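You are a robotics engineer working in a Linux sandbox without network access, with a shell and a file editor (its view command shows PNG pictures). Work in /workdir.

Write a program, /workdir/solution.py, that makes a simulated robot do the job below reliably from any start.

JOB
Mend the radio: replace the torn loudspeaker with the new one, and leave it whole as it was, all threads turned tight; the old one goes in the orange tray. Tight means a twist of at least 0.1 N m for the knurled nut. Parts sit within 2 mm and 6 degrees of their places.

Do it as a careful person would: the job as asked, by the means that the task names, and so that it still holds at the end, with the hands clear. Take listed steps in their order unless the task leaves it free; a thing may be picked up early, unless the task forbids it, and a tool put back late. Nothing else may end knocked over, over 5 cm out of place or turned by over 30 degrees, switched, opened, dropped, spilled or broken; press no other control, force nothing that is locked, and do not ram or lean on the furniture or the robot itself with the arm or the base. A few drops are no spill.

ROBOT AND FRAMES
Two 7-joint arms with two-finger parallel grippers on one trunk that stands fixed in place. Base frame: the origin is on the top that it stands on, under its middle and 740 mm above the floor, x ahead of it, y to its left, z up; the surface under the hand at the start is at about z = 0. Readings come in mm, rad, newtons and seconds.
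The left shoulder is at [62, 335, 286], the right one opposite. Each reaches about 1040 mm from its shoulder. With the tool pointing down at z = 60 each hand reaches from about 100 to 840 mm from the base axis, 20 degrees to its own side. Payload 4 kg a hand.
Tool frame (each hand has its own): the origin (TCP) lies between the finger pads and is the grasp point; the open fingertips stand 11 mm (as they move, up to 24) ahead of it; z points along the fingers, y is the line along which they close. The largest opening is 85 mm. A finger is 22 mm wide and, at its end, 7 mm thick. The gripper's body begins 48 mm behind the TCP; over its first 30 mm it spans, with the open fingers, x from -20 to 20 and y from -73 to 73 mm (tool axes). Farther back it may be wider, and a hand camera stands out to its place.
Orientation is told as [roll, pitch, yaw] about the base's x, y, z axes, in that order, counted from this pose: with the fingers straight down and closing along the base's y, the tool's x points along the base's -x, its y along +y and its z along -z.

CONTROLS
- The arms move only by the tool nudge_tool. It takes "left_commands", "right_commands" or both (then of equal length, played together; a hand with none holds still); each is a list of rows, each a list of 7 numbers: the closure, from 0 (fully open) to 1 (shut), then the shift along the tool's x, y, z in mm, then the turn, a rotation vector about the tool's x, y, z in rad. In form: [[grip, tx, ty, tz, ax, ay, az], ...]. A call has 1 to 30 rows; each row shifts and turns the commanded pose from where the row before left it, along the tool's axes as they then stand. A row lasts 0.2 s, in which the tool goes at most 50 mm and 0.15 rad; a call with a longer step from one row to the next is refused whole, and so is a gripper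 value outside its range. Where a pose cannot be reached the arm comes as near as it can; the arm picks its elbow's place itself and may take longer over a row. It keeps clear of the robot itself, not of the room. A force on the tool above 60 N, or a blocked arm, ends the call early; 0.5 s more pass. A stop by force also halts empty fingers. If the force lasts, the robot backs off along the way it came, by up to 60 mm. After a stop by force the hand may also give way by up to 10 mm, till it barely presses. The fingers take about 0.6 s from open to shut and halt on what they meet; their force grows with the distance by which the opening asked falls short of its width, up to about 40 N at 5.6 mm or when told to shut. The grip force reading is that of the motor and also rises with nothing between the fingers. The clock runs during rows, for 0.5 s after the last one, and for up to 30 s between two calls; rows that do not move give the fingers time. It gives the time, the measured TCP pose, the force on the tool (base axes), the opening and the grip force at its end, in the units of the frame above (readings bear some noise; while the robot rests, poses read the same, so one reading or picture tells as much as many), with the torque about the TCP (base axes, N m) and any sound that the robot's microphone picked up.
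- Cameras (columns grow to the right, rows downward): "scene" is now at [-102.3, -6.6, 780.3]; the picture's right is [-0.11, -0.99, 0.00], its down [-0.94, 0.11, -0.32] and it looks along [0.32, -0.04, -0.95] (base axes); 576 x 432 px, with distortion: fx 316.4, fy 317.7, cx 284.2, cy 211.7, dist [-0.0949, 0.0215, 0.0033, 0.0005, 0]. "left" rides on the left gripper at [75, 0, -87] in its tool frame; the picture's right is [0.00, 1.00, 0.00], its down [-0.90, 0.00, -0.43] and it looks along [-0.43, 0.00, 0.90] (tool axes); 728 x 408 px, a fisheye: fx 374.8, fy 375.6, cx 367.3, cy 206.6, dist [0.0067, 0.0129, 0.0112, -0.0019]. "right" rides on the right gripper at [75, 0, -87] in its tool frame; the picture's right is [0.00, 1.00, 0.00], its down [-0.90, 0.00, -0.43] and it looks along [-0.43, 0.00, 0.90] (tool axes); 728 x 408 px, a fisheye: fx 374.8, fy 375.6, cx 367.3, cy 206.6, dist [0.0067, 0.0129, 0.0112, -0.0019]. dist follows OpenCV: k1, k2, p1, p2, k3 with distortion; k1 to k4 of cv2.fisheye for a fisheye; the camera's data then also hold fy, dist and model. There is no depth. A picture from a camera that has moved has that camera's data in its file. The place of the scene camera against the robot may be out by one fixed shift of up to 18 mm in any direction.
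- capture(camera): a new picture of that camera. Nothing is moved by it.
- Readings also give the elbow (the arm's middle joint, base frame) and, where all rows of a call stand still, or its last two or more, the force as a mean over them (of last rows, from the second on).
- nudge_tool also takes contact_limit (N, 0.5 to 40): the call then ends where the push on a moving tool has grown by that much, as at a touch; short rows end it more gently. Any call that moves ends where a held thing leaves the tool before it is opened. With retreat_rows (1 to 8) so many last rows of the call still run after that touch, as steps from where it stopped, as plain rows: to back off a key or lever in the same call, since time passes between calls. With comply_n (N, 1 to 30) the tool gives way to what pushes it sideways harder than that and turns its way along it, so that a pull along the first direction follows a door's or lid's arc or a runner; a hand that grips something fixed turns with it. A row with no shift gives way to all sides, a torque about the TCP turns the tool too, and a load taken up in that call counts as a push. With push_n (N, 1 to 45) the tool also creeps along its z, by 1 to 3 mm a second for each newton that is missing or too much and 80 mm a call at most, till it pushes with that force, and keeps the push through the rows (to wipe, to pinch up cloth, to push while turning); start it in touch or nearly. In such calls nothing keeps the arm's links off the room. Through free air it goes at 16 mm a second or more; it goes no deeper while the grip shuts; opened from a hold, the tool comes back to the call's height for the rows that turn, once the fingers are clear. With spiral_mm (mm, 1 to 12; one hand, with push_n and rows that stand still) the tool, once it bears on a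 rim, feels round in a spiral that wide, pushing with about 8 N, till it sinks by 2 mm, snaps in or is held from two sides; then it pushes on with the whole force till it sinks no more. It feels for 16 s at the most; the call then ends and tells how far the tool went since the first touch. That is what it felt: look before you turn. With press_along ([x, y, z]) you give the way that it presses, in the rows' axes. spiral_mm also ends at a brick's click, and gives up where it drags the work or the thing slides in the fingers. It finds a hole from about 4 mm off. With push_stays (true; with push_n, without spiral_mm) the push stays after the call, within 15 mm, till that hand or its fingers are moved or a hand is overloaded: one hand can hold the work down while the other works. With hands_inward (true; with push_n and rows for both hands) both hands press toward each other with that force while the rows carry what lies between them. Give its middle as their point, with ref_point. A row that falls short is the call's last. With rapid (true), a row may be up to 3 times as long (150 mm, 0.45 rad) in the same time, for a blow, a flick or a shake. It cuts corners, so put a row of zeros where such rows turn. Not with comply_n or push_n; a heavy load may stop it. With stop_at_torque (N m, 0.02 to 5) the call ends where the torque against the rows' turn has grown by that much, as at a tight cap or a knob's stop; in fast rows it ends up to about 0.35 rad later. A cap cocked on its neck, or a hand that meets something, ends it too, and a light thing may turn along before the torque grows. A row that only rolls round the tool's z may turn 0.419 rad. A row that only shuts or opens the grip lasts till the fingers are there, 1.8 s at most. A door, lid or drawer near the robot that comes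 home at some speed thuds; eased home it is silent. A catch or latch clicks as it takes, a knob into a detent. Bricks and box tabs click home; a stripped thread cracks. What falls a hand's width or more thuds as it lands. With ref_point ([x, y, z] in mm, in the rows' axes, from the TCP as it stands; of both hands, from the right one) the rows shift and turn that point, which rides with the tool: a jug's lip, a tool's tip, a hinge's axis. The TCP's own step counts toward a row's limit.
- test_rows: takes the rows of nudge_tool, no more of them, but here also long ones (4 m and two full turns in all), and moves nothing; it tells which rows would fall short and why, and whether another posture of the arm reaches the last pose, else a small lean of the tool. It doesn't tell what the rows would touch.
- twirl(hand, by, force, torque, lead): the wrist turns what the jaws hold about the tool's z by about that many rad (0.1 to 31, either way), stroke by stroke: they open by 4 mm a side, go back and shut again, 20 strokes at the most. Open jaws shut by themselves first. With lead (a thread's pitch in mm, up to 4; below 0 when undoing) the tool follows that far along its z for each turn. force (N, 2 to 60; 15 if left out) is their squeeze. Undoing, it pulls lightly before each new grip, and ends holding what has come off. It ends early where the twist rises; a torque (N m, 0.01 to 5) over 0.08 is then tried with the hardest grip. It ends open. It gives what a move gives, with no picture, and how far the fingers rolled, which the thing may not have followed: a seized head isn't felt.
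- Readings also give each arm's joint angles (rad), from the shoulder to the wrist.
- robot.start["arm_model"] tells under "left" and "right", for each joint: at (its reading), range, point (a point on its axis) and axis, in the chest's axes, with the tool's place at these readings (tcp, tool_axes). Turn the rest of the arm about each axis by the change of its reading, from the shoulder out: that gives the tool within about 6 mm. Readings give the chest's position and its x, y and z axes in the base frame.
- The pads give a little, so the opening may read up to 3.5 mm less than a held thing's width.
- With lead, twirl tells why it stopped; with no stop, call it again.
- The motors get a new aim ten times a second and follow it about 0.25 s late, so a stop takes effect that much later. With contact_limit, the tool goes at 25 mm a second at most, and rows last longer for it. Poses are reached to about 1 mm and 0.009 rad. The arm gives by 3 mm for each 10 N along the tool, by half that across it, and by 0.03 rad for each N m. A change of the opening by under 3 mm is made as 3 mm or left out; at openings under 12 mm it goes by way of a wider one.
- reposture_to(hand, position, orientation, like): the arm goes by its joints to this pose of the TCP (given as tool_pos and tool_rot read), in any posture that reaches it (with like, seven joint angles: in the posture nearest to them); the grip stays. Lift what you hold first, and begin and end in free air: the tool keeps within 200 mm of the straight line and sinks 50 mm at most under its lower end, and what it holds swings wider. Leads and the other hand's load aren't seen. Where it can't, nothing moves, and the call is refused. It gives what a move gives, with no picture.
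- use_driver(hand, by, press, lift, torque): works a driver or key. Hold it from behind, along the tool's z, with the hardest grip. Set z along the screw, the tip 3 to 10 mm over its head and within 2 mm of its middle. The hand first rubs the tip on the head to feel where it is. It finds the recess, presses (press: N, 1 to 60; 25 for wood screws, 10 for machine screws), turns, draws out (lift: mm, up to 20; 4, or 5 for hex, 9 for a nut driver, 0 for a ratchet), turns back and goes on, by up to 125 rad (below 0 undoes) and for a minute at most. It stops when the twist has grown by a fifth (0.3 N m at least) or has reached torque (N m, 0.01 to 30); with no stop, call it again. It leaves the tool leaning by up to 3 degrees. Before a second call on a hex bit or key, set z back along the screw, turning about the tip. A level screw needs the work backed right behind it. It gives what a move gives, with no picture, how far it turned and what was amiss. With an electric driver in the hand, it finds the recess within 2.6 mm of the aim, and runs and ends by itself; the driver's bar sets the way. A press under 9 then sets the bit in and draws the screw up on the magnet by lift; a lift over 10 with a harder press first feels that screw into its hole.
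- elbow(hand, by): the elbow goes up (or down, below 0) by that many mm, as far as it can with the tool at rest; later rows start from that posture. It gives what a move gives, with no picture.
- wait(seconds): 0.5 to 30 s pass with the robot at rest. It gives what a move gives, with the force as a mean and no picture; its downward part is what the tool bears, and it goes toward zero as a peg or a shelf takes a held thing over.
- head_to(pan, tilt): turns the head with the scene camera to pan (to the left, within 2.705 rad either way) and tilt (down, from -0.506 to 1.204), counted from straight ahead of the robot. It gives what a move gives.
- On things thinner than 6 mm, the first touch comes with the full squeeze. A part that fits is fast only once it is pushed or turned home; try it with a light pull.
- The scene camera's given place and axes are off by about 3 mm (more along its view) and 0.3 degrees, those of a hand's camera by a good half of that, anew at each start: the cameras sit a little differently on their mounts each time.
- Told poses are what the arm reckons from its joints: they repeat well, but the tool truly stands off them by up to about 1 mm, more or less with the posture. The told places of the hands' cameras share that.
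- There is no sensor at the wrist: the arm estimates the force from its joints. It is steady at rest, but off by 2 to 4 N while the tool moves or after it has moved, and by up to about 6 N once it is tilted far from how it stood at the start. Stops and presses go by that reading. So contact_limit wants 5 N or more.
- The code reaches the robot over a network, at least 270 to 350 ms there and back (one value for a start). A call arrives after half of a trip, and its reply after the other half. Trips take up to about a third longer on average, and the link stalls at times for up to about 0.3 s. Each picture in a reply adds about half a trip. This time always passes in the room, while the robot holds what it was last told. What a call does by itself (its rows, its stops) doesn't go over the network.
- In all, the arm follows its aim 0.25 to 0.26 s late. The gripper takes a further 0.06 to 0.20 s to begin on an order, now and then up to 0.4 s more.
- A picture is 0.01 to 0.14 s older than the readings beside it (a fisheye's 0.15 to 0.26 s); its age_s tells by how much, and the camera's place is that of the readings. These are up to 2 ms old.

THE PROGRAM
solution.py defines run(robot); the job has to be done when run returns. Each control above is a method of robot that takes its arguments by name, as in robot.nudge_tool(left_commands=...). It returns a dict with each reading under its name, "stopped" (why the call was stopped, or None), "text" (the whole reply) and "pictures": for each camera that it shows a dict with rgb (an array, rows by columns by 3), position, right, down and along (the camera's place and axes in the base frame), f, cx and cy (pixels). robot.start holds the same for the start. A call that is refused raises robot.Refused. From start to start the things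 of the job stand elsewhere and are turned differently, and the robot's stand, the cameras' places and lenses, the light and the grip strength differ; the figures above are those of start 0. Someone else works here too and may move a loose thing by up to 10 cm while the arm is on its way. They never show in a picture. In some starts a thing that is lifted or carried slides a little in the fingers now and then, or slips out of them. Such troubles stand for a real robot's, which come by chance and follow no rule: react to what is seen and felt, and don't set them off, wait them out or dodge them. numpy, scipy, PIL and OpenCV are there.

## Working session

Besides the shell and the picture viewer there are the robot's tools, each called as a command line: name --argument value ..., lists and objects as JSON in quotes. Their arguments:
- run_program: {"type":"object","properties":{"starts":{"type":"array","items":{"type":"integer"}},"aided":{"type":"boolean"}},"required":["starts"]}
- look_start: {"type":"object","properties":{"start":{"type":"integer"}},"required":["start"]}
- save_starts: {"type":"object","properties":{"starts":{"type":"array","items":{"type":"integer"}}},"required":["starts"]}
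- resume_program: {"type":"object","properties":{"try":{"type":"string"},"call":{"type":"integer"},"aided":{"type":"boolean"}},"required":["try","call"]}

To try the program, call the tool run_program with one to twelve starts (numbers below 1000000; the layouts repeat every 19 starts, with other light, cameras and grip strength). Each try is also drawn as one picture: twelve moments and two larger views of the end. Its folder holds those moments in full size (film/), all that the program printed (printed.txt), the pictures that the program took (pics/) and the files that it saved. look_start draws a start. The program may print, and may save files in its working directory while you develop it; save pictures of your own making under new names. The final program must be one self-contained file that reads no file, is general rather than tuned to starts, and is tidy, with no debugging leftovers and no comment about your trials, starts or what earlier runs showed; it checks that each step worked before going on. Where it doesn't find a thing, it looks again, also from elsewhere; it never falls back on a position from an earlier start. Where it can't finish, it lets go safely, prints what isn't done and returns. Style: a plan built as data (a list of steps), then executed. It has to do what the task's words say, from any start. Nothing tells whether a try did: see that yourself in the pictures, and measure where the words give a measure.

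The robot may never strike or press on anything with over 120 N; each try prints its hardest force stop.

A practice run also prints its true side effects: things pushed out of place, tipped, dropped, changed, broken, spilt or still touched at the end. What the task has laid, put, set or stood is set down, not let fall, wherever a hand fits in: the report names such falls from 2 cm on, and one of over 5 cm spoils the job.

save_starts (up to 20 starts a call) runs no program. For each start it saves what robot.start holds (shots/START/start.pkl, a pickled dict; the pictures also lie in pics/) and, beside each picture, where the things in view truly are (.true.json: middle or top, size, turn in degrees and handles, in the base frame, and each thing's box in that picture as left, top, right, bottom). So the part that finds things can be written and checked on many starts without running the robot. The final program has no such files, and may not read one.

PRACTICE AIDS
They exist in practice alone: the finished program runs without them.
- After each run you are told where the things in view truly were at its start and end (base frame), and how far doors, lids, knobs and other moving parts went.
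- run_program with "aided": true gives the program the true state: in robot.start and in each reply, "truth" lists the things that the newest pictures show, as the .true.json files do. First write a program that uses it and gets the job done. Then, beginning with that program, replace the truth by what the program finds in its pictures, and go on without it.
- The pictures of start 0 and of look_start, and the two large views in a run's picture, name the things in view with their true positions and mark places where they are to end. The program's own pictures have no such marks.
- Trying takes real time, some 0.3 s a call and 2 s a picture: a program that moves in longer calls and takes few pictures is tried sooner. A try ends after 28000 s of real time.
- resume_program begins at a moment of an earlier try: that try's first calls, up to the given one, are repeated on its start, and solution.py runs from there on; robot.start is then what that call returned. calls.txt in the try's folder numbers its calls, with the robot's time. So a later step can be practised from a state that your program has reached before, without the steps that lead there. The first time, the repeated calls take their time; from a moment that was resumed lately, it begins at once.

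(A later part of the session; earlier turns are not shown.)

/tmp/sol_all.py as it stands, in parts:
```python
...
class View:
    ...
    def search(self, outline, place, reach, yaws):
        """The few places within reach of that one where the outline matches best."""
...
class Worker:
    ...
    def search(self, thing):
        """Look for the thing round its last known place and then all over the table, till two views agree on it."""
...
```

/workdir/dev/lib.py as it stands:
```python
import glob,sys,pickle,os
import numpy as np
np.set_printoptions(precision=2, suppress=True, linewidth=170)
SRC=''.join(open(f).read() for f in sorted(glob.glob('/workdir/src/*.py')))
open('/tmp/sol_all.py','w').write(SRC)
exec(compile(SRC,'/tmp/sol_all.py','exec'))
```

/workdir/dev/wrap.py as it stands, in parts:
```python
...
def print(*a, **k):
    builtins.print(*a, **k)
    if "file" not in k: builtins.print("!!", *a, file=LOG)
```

```bash
cd /workdir/dev; cat ff.py; echo ------; cat wrap.py; echo ------; cat drops.py; echo -----; cat mk.sh; cat ed.py
```

```text
"""free search on saved views"""
from lib import *
import time,glob
def rundir(run): return '/workdir/runs/'+run.replace('_','_start')
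def load(run,n):
    d=pickle.load(open(rundir(run)+'/v%03d.pkl'%n,'rb')); p=dict(d['pic']); p['rgb']=cv2.imdecode(p['rgb'],1); return p,d['truth']
def plain(run,n,shifts):
    p,tr=load(run,n); r,d,a=(np.array(p[k]) for k in ('right','down','along')); x=-0.43*a-0.9*d; z=0.9*a-0.43*d; A=np.c_[x/np.linalg.norm(x),r,z/np.linalg.norm(z)]
    hand=[l for l in open(rundir(run)+'/log.txt') if l.startswith(f'{n} capture')][0].split()[2]
    tcp=np.array(p['position'])-A@(75,0,-87); v=View(p,A@shifts[hand]); sp=hand_spheres(70.); sp=np.c_[sp[:,:3]@A.T+tcp,sp[:,3]]
    return v.hiding(np.vstack([sp,MAST[:-1]]),[corners(s) for s in STAND]),tr,tcp
def case(run,first,name):
    st=pickle.load(open(sorted(glob.glob(rundir(run)+'/state*.pkl'))[-1],'rb')); out=[]
    for f in sorted(glob.glob(rundir(run)+'/v*.pkl')):
        n=int(f[-7:-4])
        if n<first: continue
        v,tr,tcp=plain(run,n,st['shifts']); ts=[t for t in tr if t['name']==name]
        if tcp[2]>160 and ts: out.append((n,v,max(ts,key=lambda t:t['tilt'])))
        if len(out)==3: break
    return out
CASES={'ring9':('031_9',238,'clamp ring',BARE_RING,(224,82)),'ring3':('031_3',190,'clamp ring',BARE_RING,(219,-89)),'spk3':('031_3',190,'torn loudspeaker',OLD_SPEAKER,(165,-34)),
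 'spk8':('031_8',161,'torn loudspeaker',OLD_SPEAKER,(183,-14)),'panel4':('031_4',245,'radio front panel',PANEL,(218,110)),'knob2':('031_2',83,'radio knob',KNOBS[1],(230,70)),'spk12':('028_12',184,'new loudspeaker',NEW_SPEAKER,(247,-144)),
 'nut3':('031_3',103,'knurled nut',NUTS[-1],(209,96))}
def attitude(shape,place): return Attitude(place[:3]+(0,0,shape.waist),turn_z(place[3])@(shape.outline.frame if shape.upright else np.eye(3)))
def show(a): return f"{a.waist.round(1)} tip {math.degrees(tip_of(a.frame)):.0f} yaw {math.degrees(math.atan2(a.frame[1,0],a.frame[0,0])):.0f} score {a.score:.2f}"
if __name__=='__main__':
  for key in sys.argv[1:]:
    run,first,name,part,xy=CASES[key]; vs=case(run,first,name); views=[v for _,v,_ in vs]; t=vs[0][2]; form=form_of(part)
    print('==',key,[n for n,_,_ in vs],t['centre'],t['tilt'],t['yaw'])
    for label,shapes,levels in (('rest',rests_of(part),(0,22,36)),('slant',slants_of(part),(0,18))):
        t0=time.time(); res=[]
        for v in views[:2]:
            one=[fit_freely([v],form,attitude(s,g)) for s in shapes for z in levels for g in v.guesses(s,s.outline,np.array([*xy,z,math.radians(t['yaw']) if part is PANEL else 0]),60 if label=='slant' else 120,0.6 if part is PANEL else math.pi)]
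            one.sort(key=lambda a:-a.score); top=[]
            for a in one:
                if all(math.dist(a.waist[:2],b.waist[:2])>6 or abs(a.frame[:,2]@b.frame[:,2])<0.95 for b in top): top.append(a)
                if len(top)==6: break
            for i,a in enumerate(top):
                ray=(a.waist-v.origin)/(a.waist-v.origin)[2]
                res.append((max((fit_freely(views,form,replace(a,waist=a.waist+ray*(z-a.waist[2]))) for z in np.arange(2,60,6.)),key=lambda b:b.score),i,a.score))
        res.sort(key=lambda r:-r[0].score); best=res[0][0]; wrong=[r for r in res if math.dist(r[0].waist[:2],t['centre'][:2])>14]
        print(label,f'{time.time()-t0:.0f}s',show(best),f'rank {res[0][1]} single {res[0][2]:.2f} | wrong:',show(wrong[0][0]) if wrong else None,flush=True)
------


# ================================================================ dev wrapper
import pickle, time, os, traceback
RESUME = None
STOP = None
THINGS = {t.name + ("" if t.tip < 2 else " 180"): t for t in SHAPES}
LOG = open("log.txt", "a", buffering=1)
def f1(v): return "[" + " ".join("%.1f" % x if i < 3 else "%.2f" % x for i, x in enumerate(v)) + "]"
class Spy:
    def __init__(s, robot):
        s.r, s.n, s.Refused, s.start, s.truth, s.pic = robot, 0, robot.Refused, robot.start, [], -1
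    def __getattr__(s, name):
        f = getattr(s.r, name)
        def call(**kw):
            s.n += 1
            r = f(**kw)
            if name == "capture":
                s.pic = s.n; s.truth = [t for t in r.get("truth", []) if "centre" in t]
                p = dict(r["pictures"][kw["camera"]]); p["rgb"] = cv2.imencode(".png", p["rgb"])[1]
                pickle.dump({"pic": p, "truth": s.truth}, open("v%03d.pkl" % s.n, "wb"))
                print(f"{s.n} capture {kw['camera']} " + " | ".join(f"{t['name'].split()[-1]} {t['centre'][0]:.0f},{t['centre'][1]:.0f} z{t['foot_top_z'][0]:.0f} y{t['yaw']:.0f}" + (f" TILT{t['tilt']:.0f}" if t['tilt'] > 1.5 else "") for t in s.truth if t["name"] != "leaflet"), file=LOG)
                return r
            h = kw.get("hand") or ("right" if "right_commands" in kw else "left")
            rows = kw.get(h + "_commands", [])
            ex = [l[:150] for l in r["text"].split("\n") if l and not l.startswith(("left_", "right_", "time", "chest", "head", "pictures", "left joints", "right joints"))]
            opt = {k: v for k, v in kw.items() if k in ("contact_limit", "push_n", "spiral_mm", "stop_at_torque", "comply_n")}
            print(f"{s.n} t{r['time']:.0f} {name[:5]} {h[0]} {len(rows)}r {opt or ''} {f1(r[h+'_tool_pos']+r[h+'_tool_rot'])} F{f1(r[h+'_wrist_force'])} Mz{r[h+'_moment'][2]:.2f} w{r[h+'_grip_width']} q{np.round(r[h+'_joint angles'],1)} {ex or ''}", file=LOG)
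            return r
        return call
SPY = None
_best = View.best_match
def best_match(view, thing, outline, place, reach, twist):
    r = _best(view, thing, outline, place, reach, twist)
    print(f"    see {thing.name} r{reach:.0f} guess {f1(place)} -> {f1(r.place)} ({math.degrees(r.place[3]):.1f}) score {r.score:.2f} seen {r.seen:.2f}", file=LOG)
    pickle.dump((SPY.pic, thing.name, outline if not thing.tip else round(thing.tip, 2), place, reach, twist, view.origin, cv2.imencode(".png", view.clear)[1], r.place, r.score, r.seen), open("matches.pkl", "ab"))
    return r
View.best_match = best_match
def freeze(m):
    return dict(places={t.name + ("" if t.tip < 2 else " 180"): p for t, p in m.world.places.items()}, fitted=[t.name for t in m.world.fitted], span=m.world.span, home=m.home, bench=m.bench,
                turns={t.name: v for t, v in m.turns.items()}, shifts=m.rig.shifts, openings=m.rig.openings, arm_model=MODEL, chest=CHEST)
def run(robot):
    global SPY, MODEL, CHEST
    SPY = spy = Spy(robot); first = 0
    if RESUME:
        first = RESUME[1]; st = pickle.load(open(f"/workdir/runs/{RESUME[0]}/state{first:02d}.pkl", "rb"))
        spy.start = {**st["reading"], **robot.start, "arm_model": st["arm_model"], "chest position": st["chest"]}; spy.n = st["n"]
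    MODEL, CHEST = spy.start["arm_model"], spy.start["chest position"]
    m = Mender(spy)
    if RESUME:
        m.world = World({THINGS[n]: p for n, p in st["places"].items()}, frozenset(THINGS[n] for n in st["fitted"]), st["span"])
        m.bench = st.get('bench', m.world.places.get(RADIO))
        m.home, m.turns, m.rig.shifts, m.rig.openings = st["home"], {THINGS[n]: v for n, v in st["turns"].items()}, st["shifts"], st["openings"]
    for number, step in enumerate(PLAN):
        if number < first: continue
        if STOP is not None and number >= STOP: return
        reading = {k: v for k, v in m.rig.reading.items() if k not in ("pictures",)}
        pickle.dump({**freeze(m), "n": spy.n, "reading": reading}, open(f"state{number:02d}.pkl", "wb"))
        print(f"== {number} {step[0]} (after call {spy.n}, t {m.rig.reading['time']:.0f})", file=LOG)
        try:
            ok = carry_out(m, spy, *step)
        except Exception:
            print(traceback.format_exc()[-900:]); return
        if step[1] is Mender.calibrate: print("    shifts", {k: f1(v) for k, v in m.rig.shifts.items()}, f1(m.world.places[RADIO]), file=LOG)
        if not ok:
            print("FAILED at", number, step[0], "call", spy.n); return
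    print("all done, t", m.rig.reading["time"], "calls", spy.n)
import builtins
def print(*a, **k):
    builtins.print(*a, **k)
    if "file" not in k: builtins.print("!!", *a, file=LOG)
------
# dev only: open the fingers part way along a carry, to try the recovery
SCEN = {1: {6: 0.0, 10: 0.7, 13: 0.5}, 2: {7: 0.7, 11: 0.7, 16: 1.0}, 3: {8: 0.0, 12: 0.5, 20: 0.5}, 4: {9: 0.6, 13: 1.0, 15: 0.3},
        5: {6: 0.45, 14: 1.0, 18: 0.5}, 6: {11: 0.0, 15: 1.0, 21: 1.0}, 8: {12: 0.0, 14: 0.4, 16: 0.8}, 9: {2: 0.5, 10: 0.0, 12: 1.0}}
def scenario(start):
    for s, sc in SCEN.items():
        if np.allclose(pickle.load(open(f"/workdir/shots/{s}/start.pkl", "rb"))["left_tool_pos"], start["left_tool_pos"], atol=0.3): return dict(sc)
    return {}
TODO, NOW = None, [None]
_carry_out = carry_out
def carry_out(m, robot, *step):
    global TODO
    if TODO is None: TODO = dict(DROPS) if "DROPS" in globals() else scenario(robot.start)
    NOW[0] = PLAN.index(step) if step in PLAN else None
    return _carry_out(m, robot, *step)
_move = Rig.move
def move(rig, hand, corners, leeway=4.0):
    hold = rig.holds[hand]
    if hold and NOW[0] in TODO and math.dist(rig.pose(hand)[:2], corners[-1][:2]) > 25:
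        share = TODO.pop(NOW[0]); poses = np.vstack([rig.pose(hand), *along(rig.pose(hand), corners, 20, 0.14)])
        way = np.r_[0, np.cumsum(np.linalg.norm(np.diff(poses[:, :2], axis=0), axis=1))]
        k = int(np.searchsorted(way, share * way[-1] - 1e-6)) if share < 1 else len(poses) - 1
        if k: rig.play(hand, poses[1:k + 1])
        print("DROP", hold.thing.name, share, f1(hold.place(rig.pose(hand))))
        rig.jaws(hand, hold.thing.width + 6); rig.jaws(hand, 0.0)
    return _move(rig, hand, corners, leeway)
Rig.move = move
-----
#!/bin/bash
# usage: mk.sh [RESUME python expr] [STOP] [extra file]
cd /workdir; cat src/*.py dev/wrap.py $3 | sed "s|^RESUME = None|RESUME = ${1:-None}|; s|^STOP = None|STOP = ${2:-None}|" > solution.py; python3 -m py_compile solution.py
def sub(p, *pairs):
    s=open('/workdir/src/'+p).read()
    for a,b in pairs:
        assert s.count(a)==1,(p,a,s.count(a))
        s=s.replace(a,b)
    open('/workdir/src/'+p,'w').write(s)
def span(p,a,b,new):
    s=open('/workdir/src/'+p).read(); assert s.count(a)==1,(a,s.count(a)); i=s.index(a); j=s.index(b,i) if b else len(s); open('/workdir/src/'+p,'w').write(s[:i]+new+s[j:])
```

```bash
cd /workdir/dev; cat fake.py; echo -----; cat sh.py; echo ----; cat lg.py; ls; ls ..; diff ../bak2/c_shapes.py ../src/c_shapes.py | grep '^<' | tail -60
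```

```text
"""A crude stand-in for the robot, to try the planning on many layouts."""
from common import *
import lib
class Refused(Exception): pass
class Fake:
    Refused=Refused
    def __init__(s,seed,W):
        s.start=dict(start(seed)); s.arms=arms_of(s.start); s.W=W; s.t=0; s.r=dict(s.start); s.r['text']=''; s.calls=0; s.pics=0; s.m=None; s.worst={}
        s.p={h:np.array(s.r[h+'_tool_pos'],float) for h in HANDS}; s.A={h:Rotation.from_euler('xyz',s.r[h+'_tool_rot']).as_matrix()@DOWN for h in HANDS}
        s.tight=0
    def read(s,h,q):
        s.r=dict(s.r); s.r[h+'_tool_pos']=s.p[h].tolist(); s.r[h+'_tool_rot']=Rotation.from_matrix(s.A[h]@DOWN).as_euler('xyz').tolist(); s.r[h+'_joint angles']=list(q); s.r['time']=s.t; s.r['stopped']=None; s.r['text']=''
    def gripped(s,h):
        m=s.m
        if m.rig.holds[h]: return m.rig.holds[h].thing
        if RADIO not in m.world.places: return None
        tip=s.p[h]+s.A[h][:,2]*22; best=None
        for t in [*m.world.unbooked().places,*m.world.fitted]:
            if t in (LEAFLET,TRAY) or (t in m.world.fitted and ((t is RING and PANEL in m.world.fitted) or (t in (OLD_SPEAKER,NEW_SPEAKER) and RING in m.world.fitted))): continue
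            pl=m.world.place(t); d=math.dist(pl[:2],tip[:2]); dz=abs(tip[2]-pl[2]-t.bite-(3 if t.end else 0))
            if d<(80 if t.length>100 else 8) and dz<6.5 and (best is None or dz<best[0]): best=(dz,t)
    def nudge_tool(s,left_commands=None,right_commands=None,contact_limit=None,push_n=None):
        h='left' if left_commands else 'right'; rows=left_commands or right_commands; assert 1<=len(rows)<=30
        q=np.array(s.r[h+'_joint angles']); s.calls+=1; s.t+=0.9; stopped=None; m=s.m; w=s.r[h+'_grip_width']
        for g,*v in rows:
            v=np.array(v); roll=not np.any(v[:5]); assert np.linalg.norm(v[:3])<=50 and np.linalg.norm(v[3:])<=(0.419 if roll else 0.15),v
            s.p[h]=s.p[h]+s.A[h]@v[:3]; s.A[h]=s.A[h]@Rotation.from_rotvec(v[3:]).as_matrix(); s.t+=0.2 if np.any(v) or len(rows)>1 and g<1 else 0.5
            pose=pose_from(s.p[h],s.A[h]); f=s.arms[h].follow(q,[pose,pose],-9); assert f,'unreachable'
            q=f[0][-1]; s.worst['room']=min(s.worst.get('room',9),s.arms[h].room(q).min())
            t=s.gripped(h) if g==1 else None; w=t.width if t else 85*(1-g)
            if t and t in NUTS.values() and m.turns[t]<=0 and len(rows)==1 and np.any(v): s.tight+=1; w+=(s.tight%2)*1.4-0.7
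            if contact_limit and v[2]>0.3:
                hold=m.rig.holds[h]; z=None
                if hold:
                    pl=hold.place(pose); pl1=pl+(0,0,9,0); b=m.world.bearer(pl1) ; z=pl[2]-(0 if b is None else 4 if b is TRAY else 42 if hold.thing in NUTS.values() else hold.thing.seat)
                else:
                    sp=carried(finger_spheres(w),pose[None])[0]; low=(sp[:,2]-sp[:,3]).min(); z=low-(36 if w<1 else 44 if w<13 else 0)
                if z<0: s.p[h][2]-=z; stopped='touch'; break
        s.read(h,q); s.r[h+'_grip_width']=w; s.r['stopped']=stopped
        if push_n and push_n>15: s.r['text']='heard: snap'
        return s.r
    def reposture_to(s,hand,position,orientation,like):
        s.p[hand]=np.array(position); s.A[hand]=Rotation.from_euler('xyz',orientation).as_matrix()@DOWN; s.t+=2; s.read(hand,like); s.worst['rep']=s.worst.get('rep',0)+1; return s.r
    def elbow(s,hand,by):
        q=np.array(s.r[hand+'_joint angles']); pose=pose_from(s.p[hand],s.A[hand]); s.t+=2; s.worst['elb']=s.worst.get('elb',0)+1
        for _ in range(60):
            q2=q.copy(); q2[2]*=0.9; f=s.arms[hand].follow(q2,[pose,pose],0.02)
            if not f: break
            q=f[0][-1]
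        s.read(hand,q); return s.r
    def head_to(s,pan,tilt): return s.r
def fake_run(seed,W,verbose=False):
    R=Fake(seed,W); rng=np.random.default_rng(seed)
    class V:
        def fit(s,o,place,turns=True,give=0): return Sighting(np.array(place,float),1,1)
        def best_match(s,t,o,place,reach,twist): return Sighting(np.array(place,float),1,1)
        def hiding(s,*a,**k): return s
    class M(Mender):
        def sight(s,view,thing,place): return place+np.r_[rng.normal(0,0.3,2),0,rng.normal(0,0.003)*bool(thing.period)]
        def suspects(s,view,thing,xy): return [(thing,Sighting(s.world.place(thing),1,1))]
        def survey(s,things):
            for h in HANDS: s.retire(h)
            if RADIO not in s.world.places: s.world=W
    m=M(R); R.m=m
    def view(c): R.pics+=1; R.t+=0.5; return V()
    m.rig.view=view; t0=time.process_time(); notes=[]
    for words,action,*things in PLAN:
        t1=time.process_time(); ts=R.t
        ok=carry_out(m,R,words,action,*things)
        if verbose: print(f'   {words}: sim {R.t-ts:.0f} cpu {time.process_time()-t1:.1f}',[m.world.places[t][:2].round() for t in things if t in m.world.places])
        if not ok: break
    return f'{"ok " if ok else "FAIL "+words} sim {R.t:.0f} calls {R.calls} pics {R.pics} cpu {time.process_time()-t0:.0f} {({k:round(float(v),2) for k,v in R.worst.items()})}'
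if __name__=='__main__':
    for s in map(int,[a for a in sys.argv[1:] if a!='-v']): print(s,fake_run(s,true_world(s),'-v' in sys.argv),flush=True)
-----
from common import *
THINGS = {t.name + ("" if t.tip < 2 else " 180"): t for t in SHAPES}
TN={'radio':'radio case','front panel':'radio front panel','clamp ring with the grille':'clamp ring','torn loudspeaker':'torn loudspeaker','new loudspeaker':'new loudspeaker','orange tray':'orange tray','leaflet':'leaflet',
    'volume knob':'radio knob','tuning knob':'radio knob','volume nut':'knurled nut','tuning nut':'knurled nut'}
def rundir(run): return '/workdir/runs/'+run.replace('_','_start')
def matches(run):
    f=open(rundir(run)+'/matches.pkl','rb'); out=[]
    while True:
        try: out.append(pickle.load(f))
        except EOFError: return out
def load(run,n):
    d=pickle.load(open(rundir(run)+'/v%03d.pkl'%n,'rb')); p=dict(d['pic']); p['rgb']=cv2.imdecode(p['rgb'],1); return p,d['truth']
def view_of(run,m):
    p,tr=load(run,m[0]); v=View(p,m[6]-np.array(p['position'])); v.clear=cv2.imdecode(m[7],0); return v,tr
def true_place(tr,name,near):
    ts=[t for t in tr if t['name']==TN[name]]
    if not ts: return None
    t=min(ts,key=lambda t:math.dist(t['centre'][:2],near[:2])); return np.array([*t['centre'][:2],t['foot_top_z'][0],math.radians(t['yaw'])])
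def draw(v,items,k=2,mask=True,gain=None):
    im=v.rgb.copy(); im*=gain or 230/np.percentile(im,99)
    if mask: im[v.clear==0]*=0.6
    im=cv2.resize(np.clip(im,0,255).astype(np.uint8),None,fx=k,fy=k,interpolation=cv2.INTER_CUBIC)
    for pts,c in items:
        for u in v.project(pts[:,:3]): cv2.circle(im,tuple(np.round(((u+0.5)*k-0.5)*8).astype(int).tolist()),9,c,-1,cv2.LINE_AA,3)
    return im[:,:,::-1]
def shape_outline(m):
    return m[2] if not isinstance(m[2],float) else next(t.outline for t in SHAPES if t.name==m[1] and abs(t.tip-m[2])<0.02)
if __name__=='__main__':
    run=sys.argv[1]; ims=[]
    for a in sys.argv[2:]:
        if '_' in a: run=a; continue
        ms=[m for m in matches(run) if m[0]==int(a)]; seen=set(); items=[]
        for m in ms:
            if m[1] in seen: continue
            seen.add(m[1]); v,tr=view_of(run,m); items.append((v.facing(shape_outline(m),m[8]),(0,255,0))); items.append((v.facing(shape_outline(m),m[3]),(255,0,0)))
        ims.append(draw(v,items,2 if len(sys.argv)<5 else 1))
    if len(ims)>2:
        ims+=[ims[0]*0]*(len(ims)%2); ims=[np.hstack(ims[i:i+2]) for i in range(0,len(ims),2)]
    cv2.imwrite('/tmp/o.png',np.vstack(ims))
----
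import sys,re
"""lg.py run from to [kinds]: compact view of a log"""
run,a,b=sys.argv[1],int(sys.argv[2]),int(sys.argv[3]); only=sys.argv[4] if len(sys.argv)>4 else None
import glob; run='/workdir/runs/'+run.replace('_','_start'); n=0
for l in open(run+'/log.txt'):
    m=re.match(r'(\d+) ',l)
    if m: n=int(m.group(1))
    if not a<=n<=b: continue
    l=l.rstrip()
    if only=='s' and m and 'capture' not in l: continue
    l=re.sub(r"\[.stopped in row (\d+) \(\w+ hand\): the force on the tool changed by as much.*",r'TOUCH\1',l)
    l=re.sub(r" q\[[^\]]*\]",'',l); l=l.replace("{'contact_limit': ",'cl').replace('.0}','').replace('-0.00','0').replace('0.00','0').replace('nudge ','')
    if 'capture' in l:
        l=re.sub(r' \| (nut|knob) [^|]*','',l) if only!='k' else l
    print(l[:200])
b1.py
b2.py
ba.py
base.py
best.py
cam.py
common.py
crop.py
d1.py
d2.py
d3.py
d4.py
d5.py
d6.py
d7.py
d8.py
d9.py
drops.py
e1.py
e10.py
e11.py
e12.py
e13.py
e14.py
e15.py
e16.py
e2.py
e3.py
e4.py
e5.py
e6.py
e7.py
e8.py
e9.py
ed.py
el.py
er.py
ev.py
fake.py
ff.py
ffv.py
fp.py
hs.py
kin0.py
l1.py
lg.py
lib.py
mk.sh
mont.py
mv.py
ov.py
p1.py
p2.py
pr.py
rc.py
rc2.py
rect.py
sh.py
slide.py
t1.py
t2.py
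t3.py
t4.py
t5.py
t6.py
touch.py
truths.py
v1.py
v2.py
v3.py
v4.py
wrap.py
x1.py
z1.py
__pycache__
bak
bak2
dev
old
pics
runs
shots
solution.py
src
start0
< @dataclass(frozen=True, eq=False)
<     """A turned shape that is tipped toward its own x. Its outline depends on where it is seen from."""
<     profile: np.ndarray   # rows of [radius, height above its waist], from the bottom up
<     tip: float
< 
<     def waist(self):
<         """How high its waist is above what it lies on."""
<         return float(np.max(self.profile @ (math.sin(self.tip), -math.cos(self.tip))))
< 
<     def outline(self, place, eye):
<         frame = turn_z(place[3]) @ Rotation.from_rotvec([0, self.tip, 0]).as_matrix()
<         waist = place[:3] + (0, 0, self.waist())
<         lines = []
<         for radius, z in self.profile:
<             x, y, _, nx, ny, _, _ = circle(radius, z, count=round(8 + radius)).T
<             lines.append(np.c_[x, y, np.full(len(x), z), -ny, nx, 0 * x])
<         rays = (eye - points) / np.linalg.norm(eye - points, axis=1)[:, None]
<         normals = (np.cross(rays, tangents)[shown] @ frame.T)[:, :2]
<         normals /= np.linalg.norm(normals, axis=1)[:, None] + 1e-9
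<     outline: object       # rows of edges, or a lathe
<     waist: float = 0.0    # height of the point about which it is turned upright
<     righted: object = None   # what it is once it has been turned up by one stage
<     keyed=True, end=end, seat=48, entry=SHAFT_TOP, proud=3.5, bite=2.5, sure=0.42, waist=8)
<     end=end, seat=PANEL_TOP, entry=SHAFT_TOP, bite=1.8, sure=0.44, waist=4) for end, name in SHAFTS.items()}
<     rectangle(26.8, 46.2, 14, -1, x=40.9, step=4)]), 2 * math.pi, True, seat=22, entry=SHAFT_TOP - 10, bite=3.0)
<     math.pi, True, seat=27, entry=36, bite=-1.1)
<     seat=4, entry=16, proud=4.0, bite=16.5, gape=7.0, sure=0.42, waist=21) for age in ("torn", "new"))
< def with_tipped(part, profile, *angles):
<     """The part and what it is when it lies tipped over by each of these angles, in degrees."""
<     shapes = [part]
<     for tip in map(math.radians, angles):
<         lathe = Lathe(np.array(profile, float) - (0, part.waist), tip)
<         height = lathe.waist() + np.max(lathe.profile @ (math.sin(tip), math.cos(tip)))
<         shapes.append(replace(part, name=f"tipped {part.name}", height=height, outline=lathe, period=2 * math.pi,
<                               keyed=True, bite=0.0, waist=lathe.waist(), tip=tip, righted=shapes[-1]))
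< SHAPES = {shape: shapes for shapes in (
<     *[with_tipped(knob, [(3, 0), (11.8, 0), (11.7, 14.3), (8.1, 16)], 90, 180) for knob in KNOBS.values()],
<     *[with_tipped(nut, [(4.4, 0), (9.6, 0), (9.6, 8), (4.4, 8)], 90) for nut in NUTS.values()],
<     *[with_tipped(speaker, [(13, 0), (13.5, 9.5), (23, 17.3), (23, 23), (19.8, 23)], 60)
<       for speaker in (OLD_SPEAKER, NEW_SPEAKER)],
<     *[[thing] for thing in (PANEL, RING, RADIO, TRAY, LEAFLET)]) for shape in shapes}
```

```bash
cd /workdir; python3 - <<'E'
import glob,re,collections
# widths while the ring is held
lo=[];
for f in sorted(glob.glob('runs/02[6-9]_start*/log.txt')+glob.glob('runs/03*_start*/log.txt')):
    step=None; ws=collections.defaultdict(list)
    for l in open(f):
        if l.startswith('=='): step=int(l.split()[1])
        m=re.search(r' w([\d.]+) q',l)
        if m and step in (11,14) and 44<float(m.group(1))<54: ws[step].append(float(m.group(1)))
    lo.append((f.split('/')[1].replace('start',''),[(w[0],min(w),max(w)) for w in ws.values()]))
print(' '.join(f"{n}:{'/'.join('%.1f,%.1f,%.1f'%t for t in w)}" for n,w in lo))
E
```

```text
026_0: 027_0:50.4,50.4,50.4/50.4,50.4,50.4 027_1: 027_15:50.4,50.4,50.4/50.4,50.4,50.4 027_7:50.6,50.6,50.6/50.6,50.6,50.6 028_1:50.3,50.3,50.3/50.3,50.3,50.3 028_10:50.4,50.4,50.4/50.4,50.4,50.4 028_11:50.4,50.4,50.4/50.4,50.4,50.4 028_12:50.3,50.0,50.3 028_15:50.4,50.4,50.4/50.4,50.4,50.4 028_2:50.4,50.4,50.4/50.4,50.4,50.4 028_3:50.4,50.4,50.4/50.4,50.4,50.4 028_4:50.4,50.4,50.4/50.4,50.4,50.4 028_5:50.4,50.4,50.4/50.4,50.4,50.4 028_6:50.4,50.4,50.4/50.4,50.4,50.4 028_8:50.3,50.3,50.3/50.3,50.3,50.3 028_9:50.6,50.6,50.6/50.6,50.6,50.6 029_13:50.4,50.4,50.4/50.4,50.4,50.4 029_14:50.3,50.3,50.3 029_16:50.4,50.4,50.4/50.4,50.4,50.4 029_17:50.4,50.4,50.4/50.4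,50.4,50.4 029_18:50.3,50.3,50.3/50.3,50.3,50.3 029_19:50.4,50.4,50.4/50.4,50.4,50.4 029_20:50.4,50.4,50.4/50.4,50.4,50.4 029_21:50.4,50.4,50.4 029_22:50.5,50.5,50.5/50.5,50.5,50.5 029_23:50.5,50.5,50.5/50.5,50.5,50.5 029_24:50.4,50.4,50.4/50.4,50.4,50.4 029_25:50.4,50.4,50.4/50.4,50.4,50.4 030_12:50.3,50.3,50.3/50.3,50.3,50.3 030_14:50.3,50.3,50.3/50.3,50.3,50.3 030_21:50.4,50.4,50.4/50.4,50.4,50.4 031_1:50.3,50.3,50.3/50.3,50.3,50.3 031_2: 031_3:50.4,48.6,50.4 031_4:50.4,50.4,50.4/50.4,50.4,50.4 031_5:50.4,50.4,50.4/50.4,48.8,50.4 031_6:50.4,50.4,50.4/50.4,50.4,50.4 031_8:50.3,50.3,50.3 031_9:50.6,50.6,50.6/50.6,48.6,50.6
```

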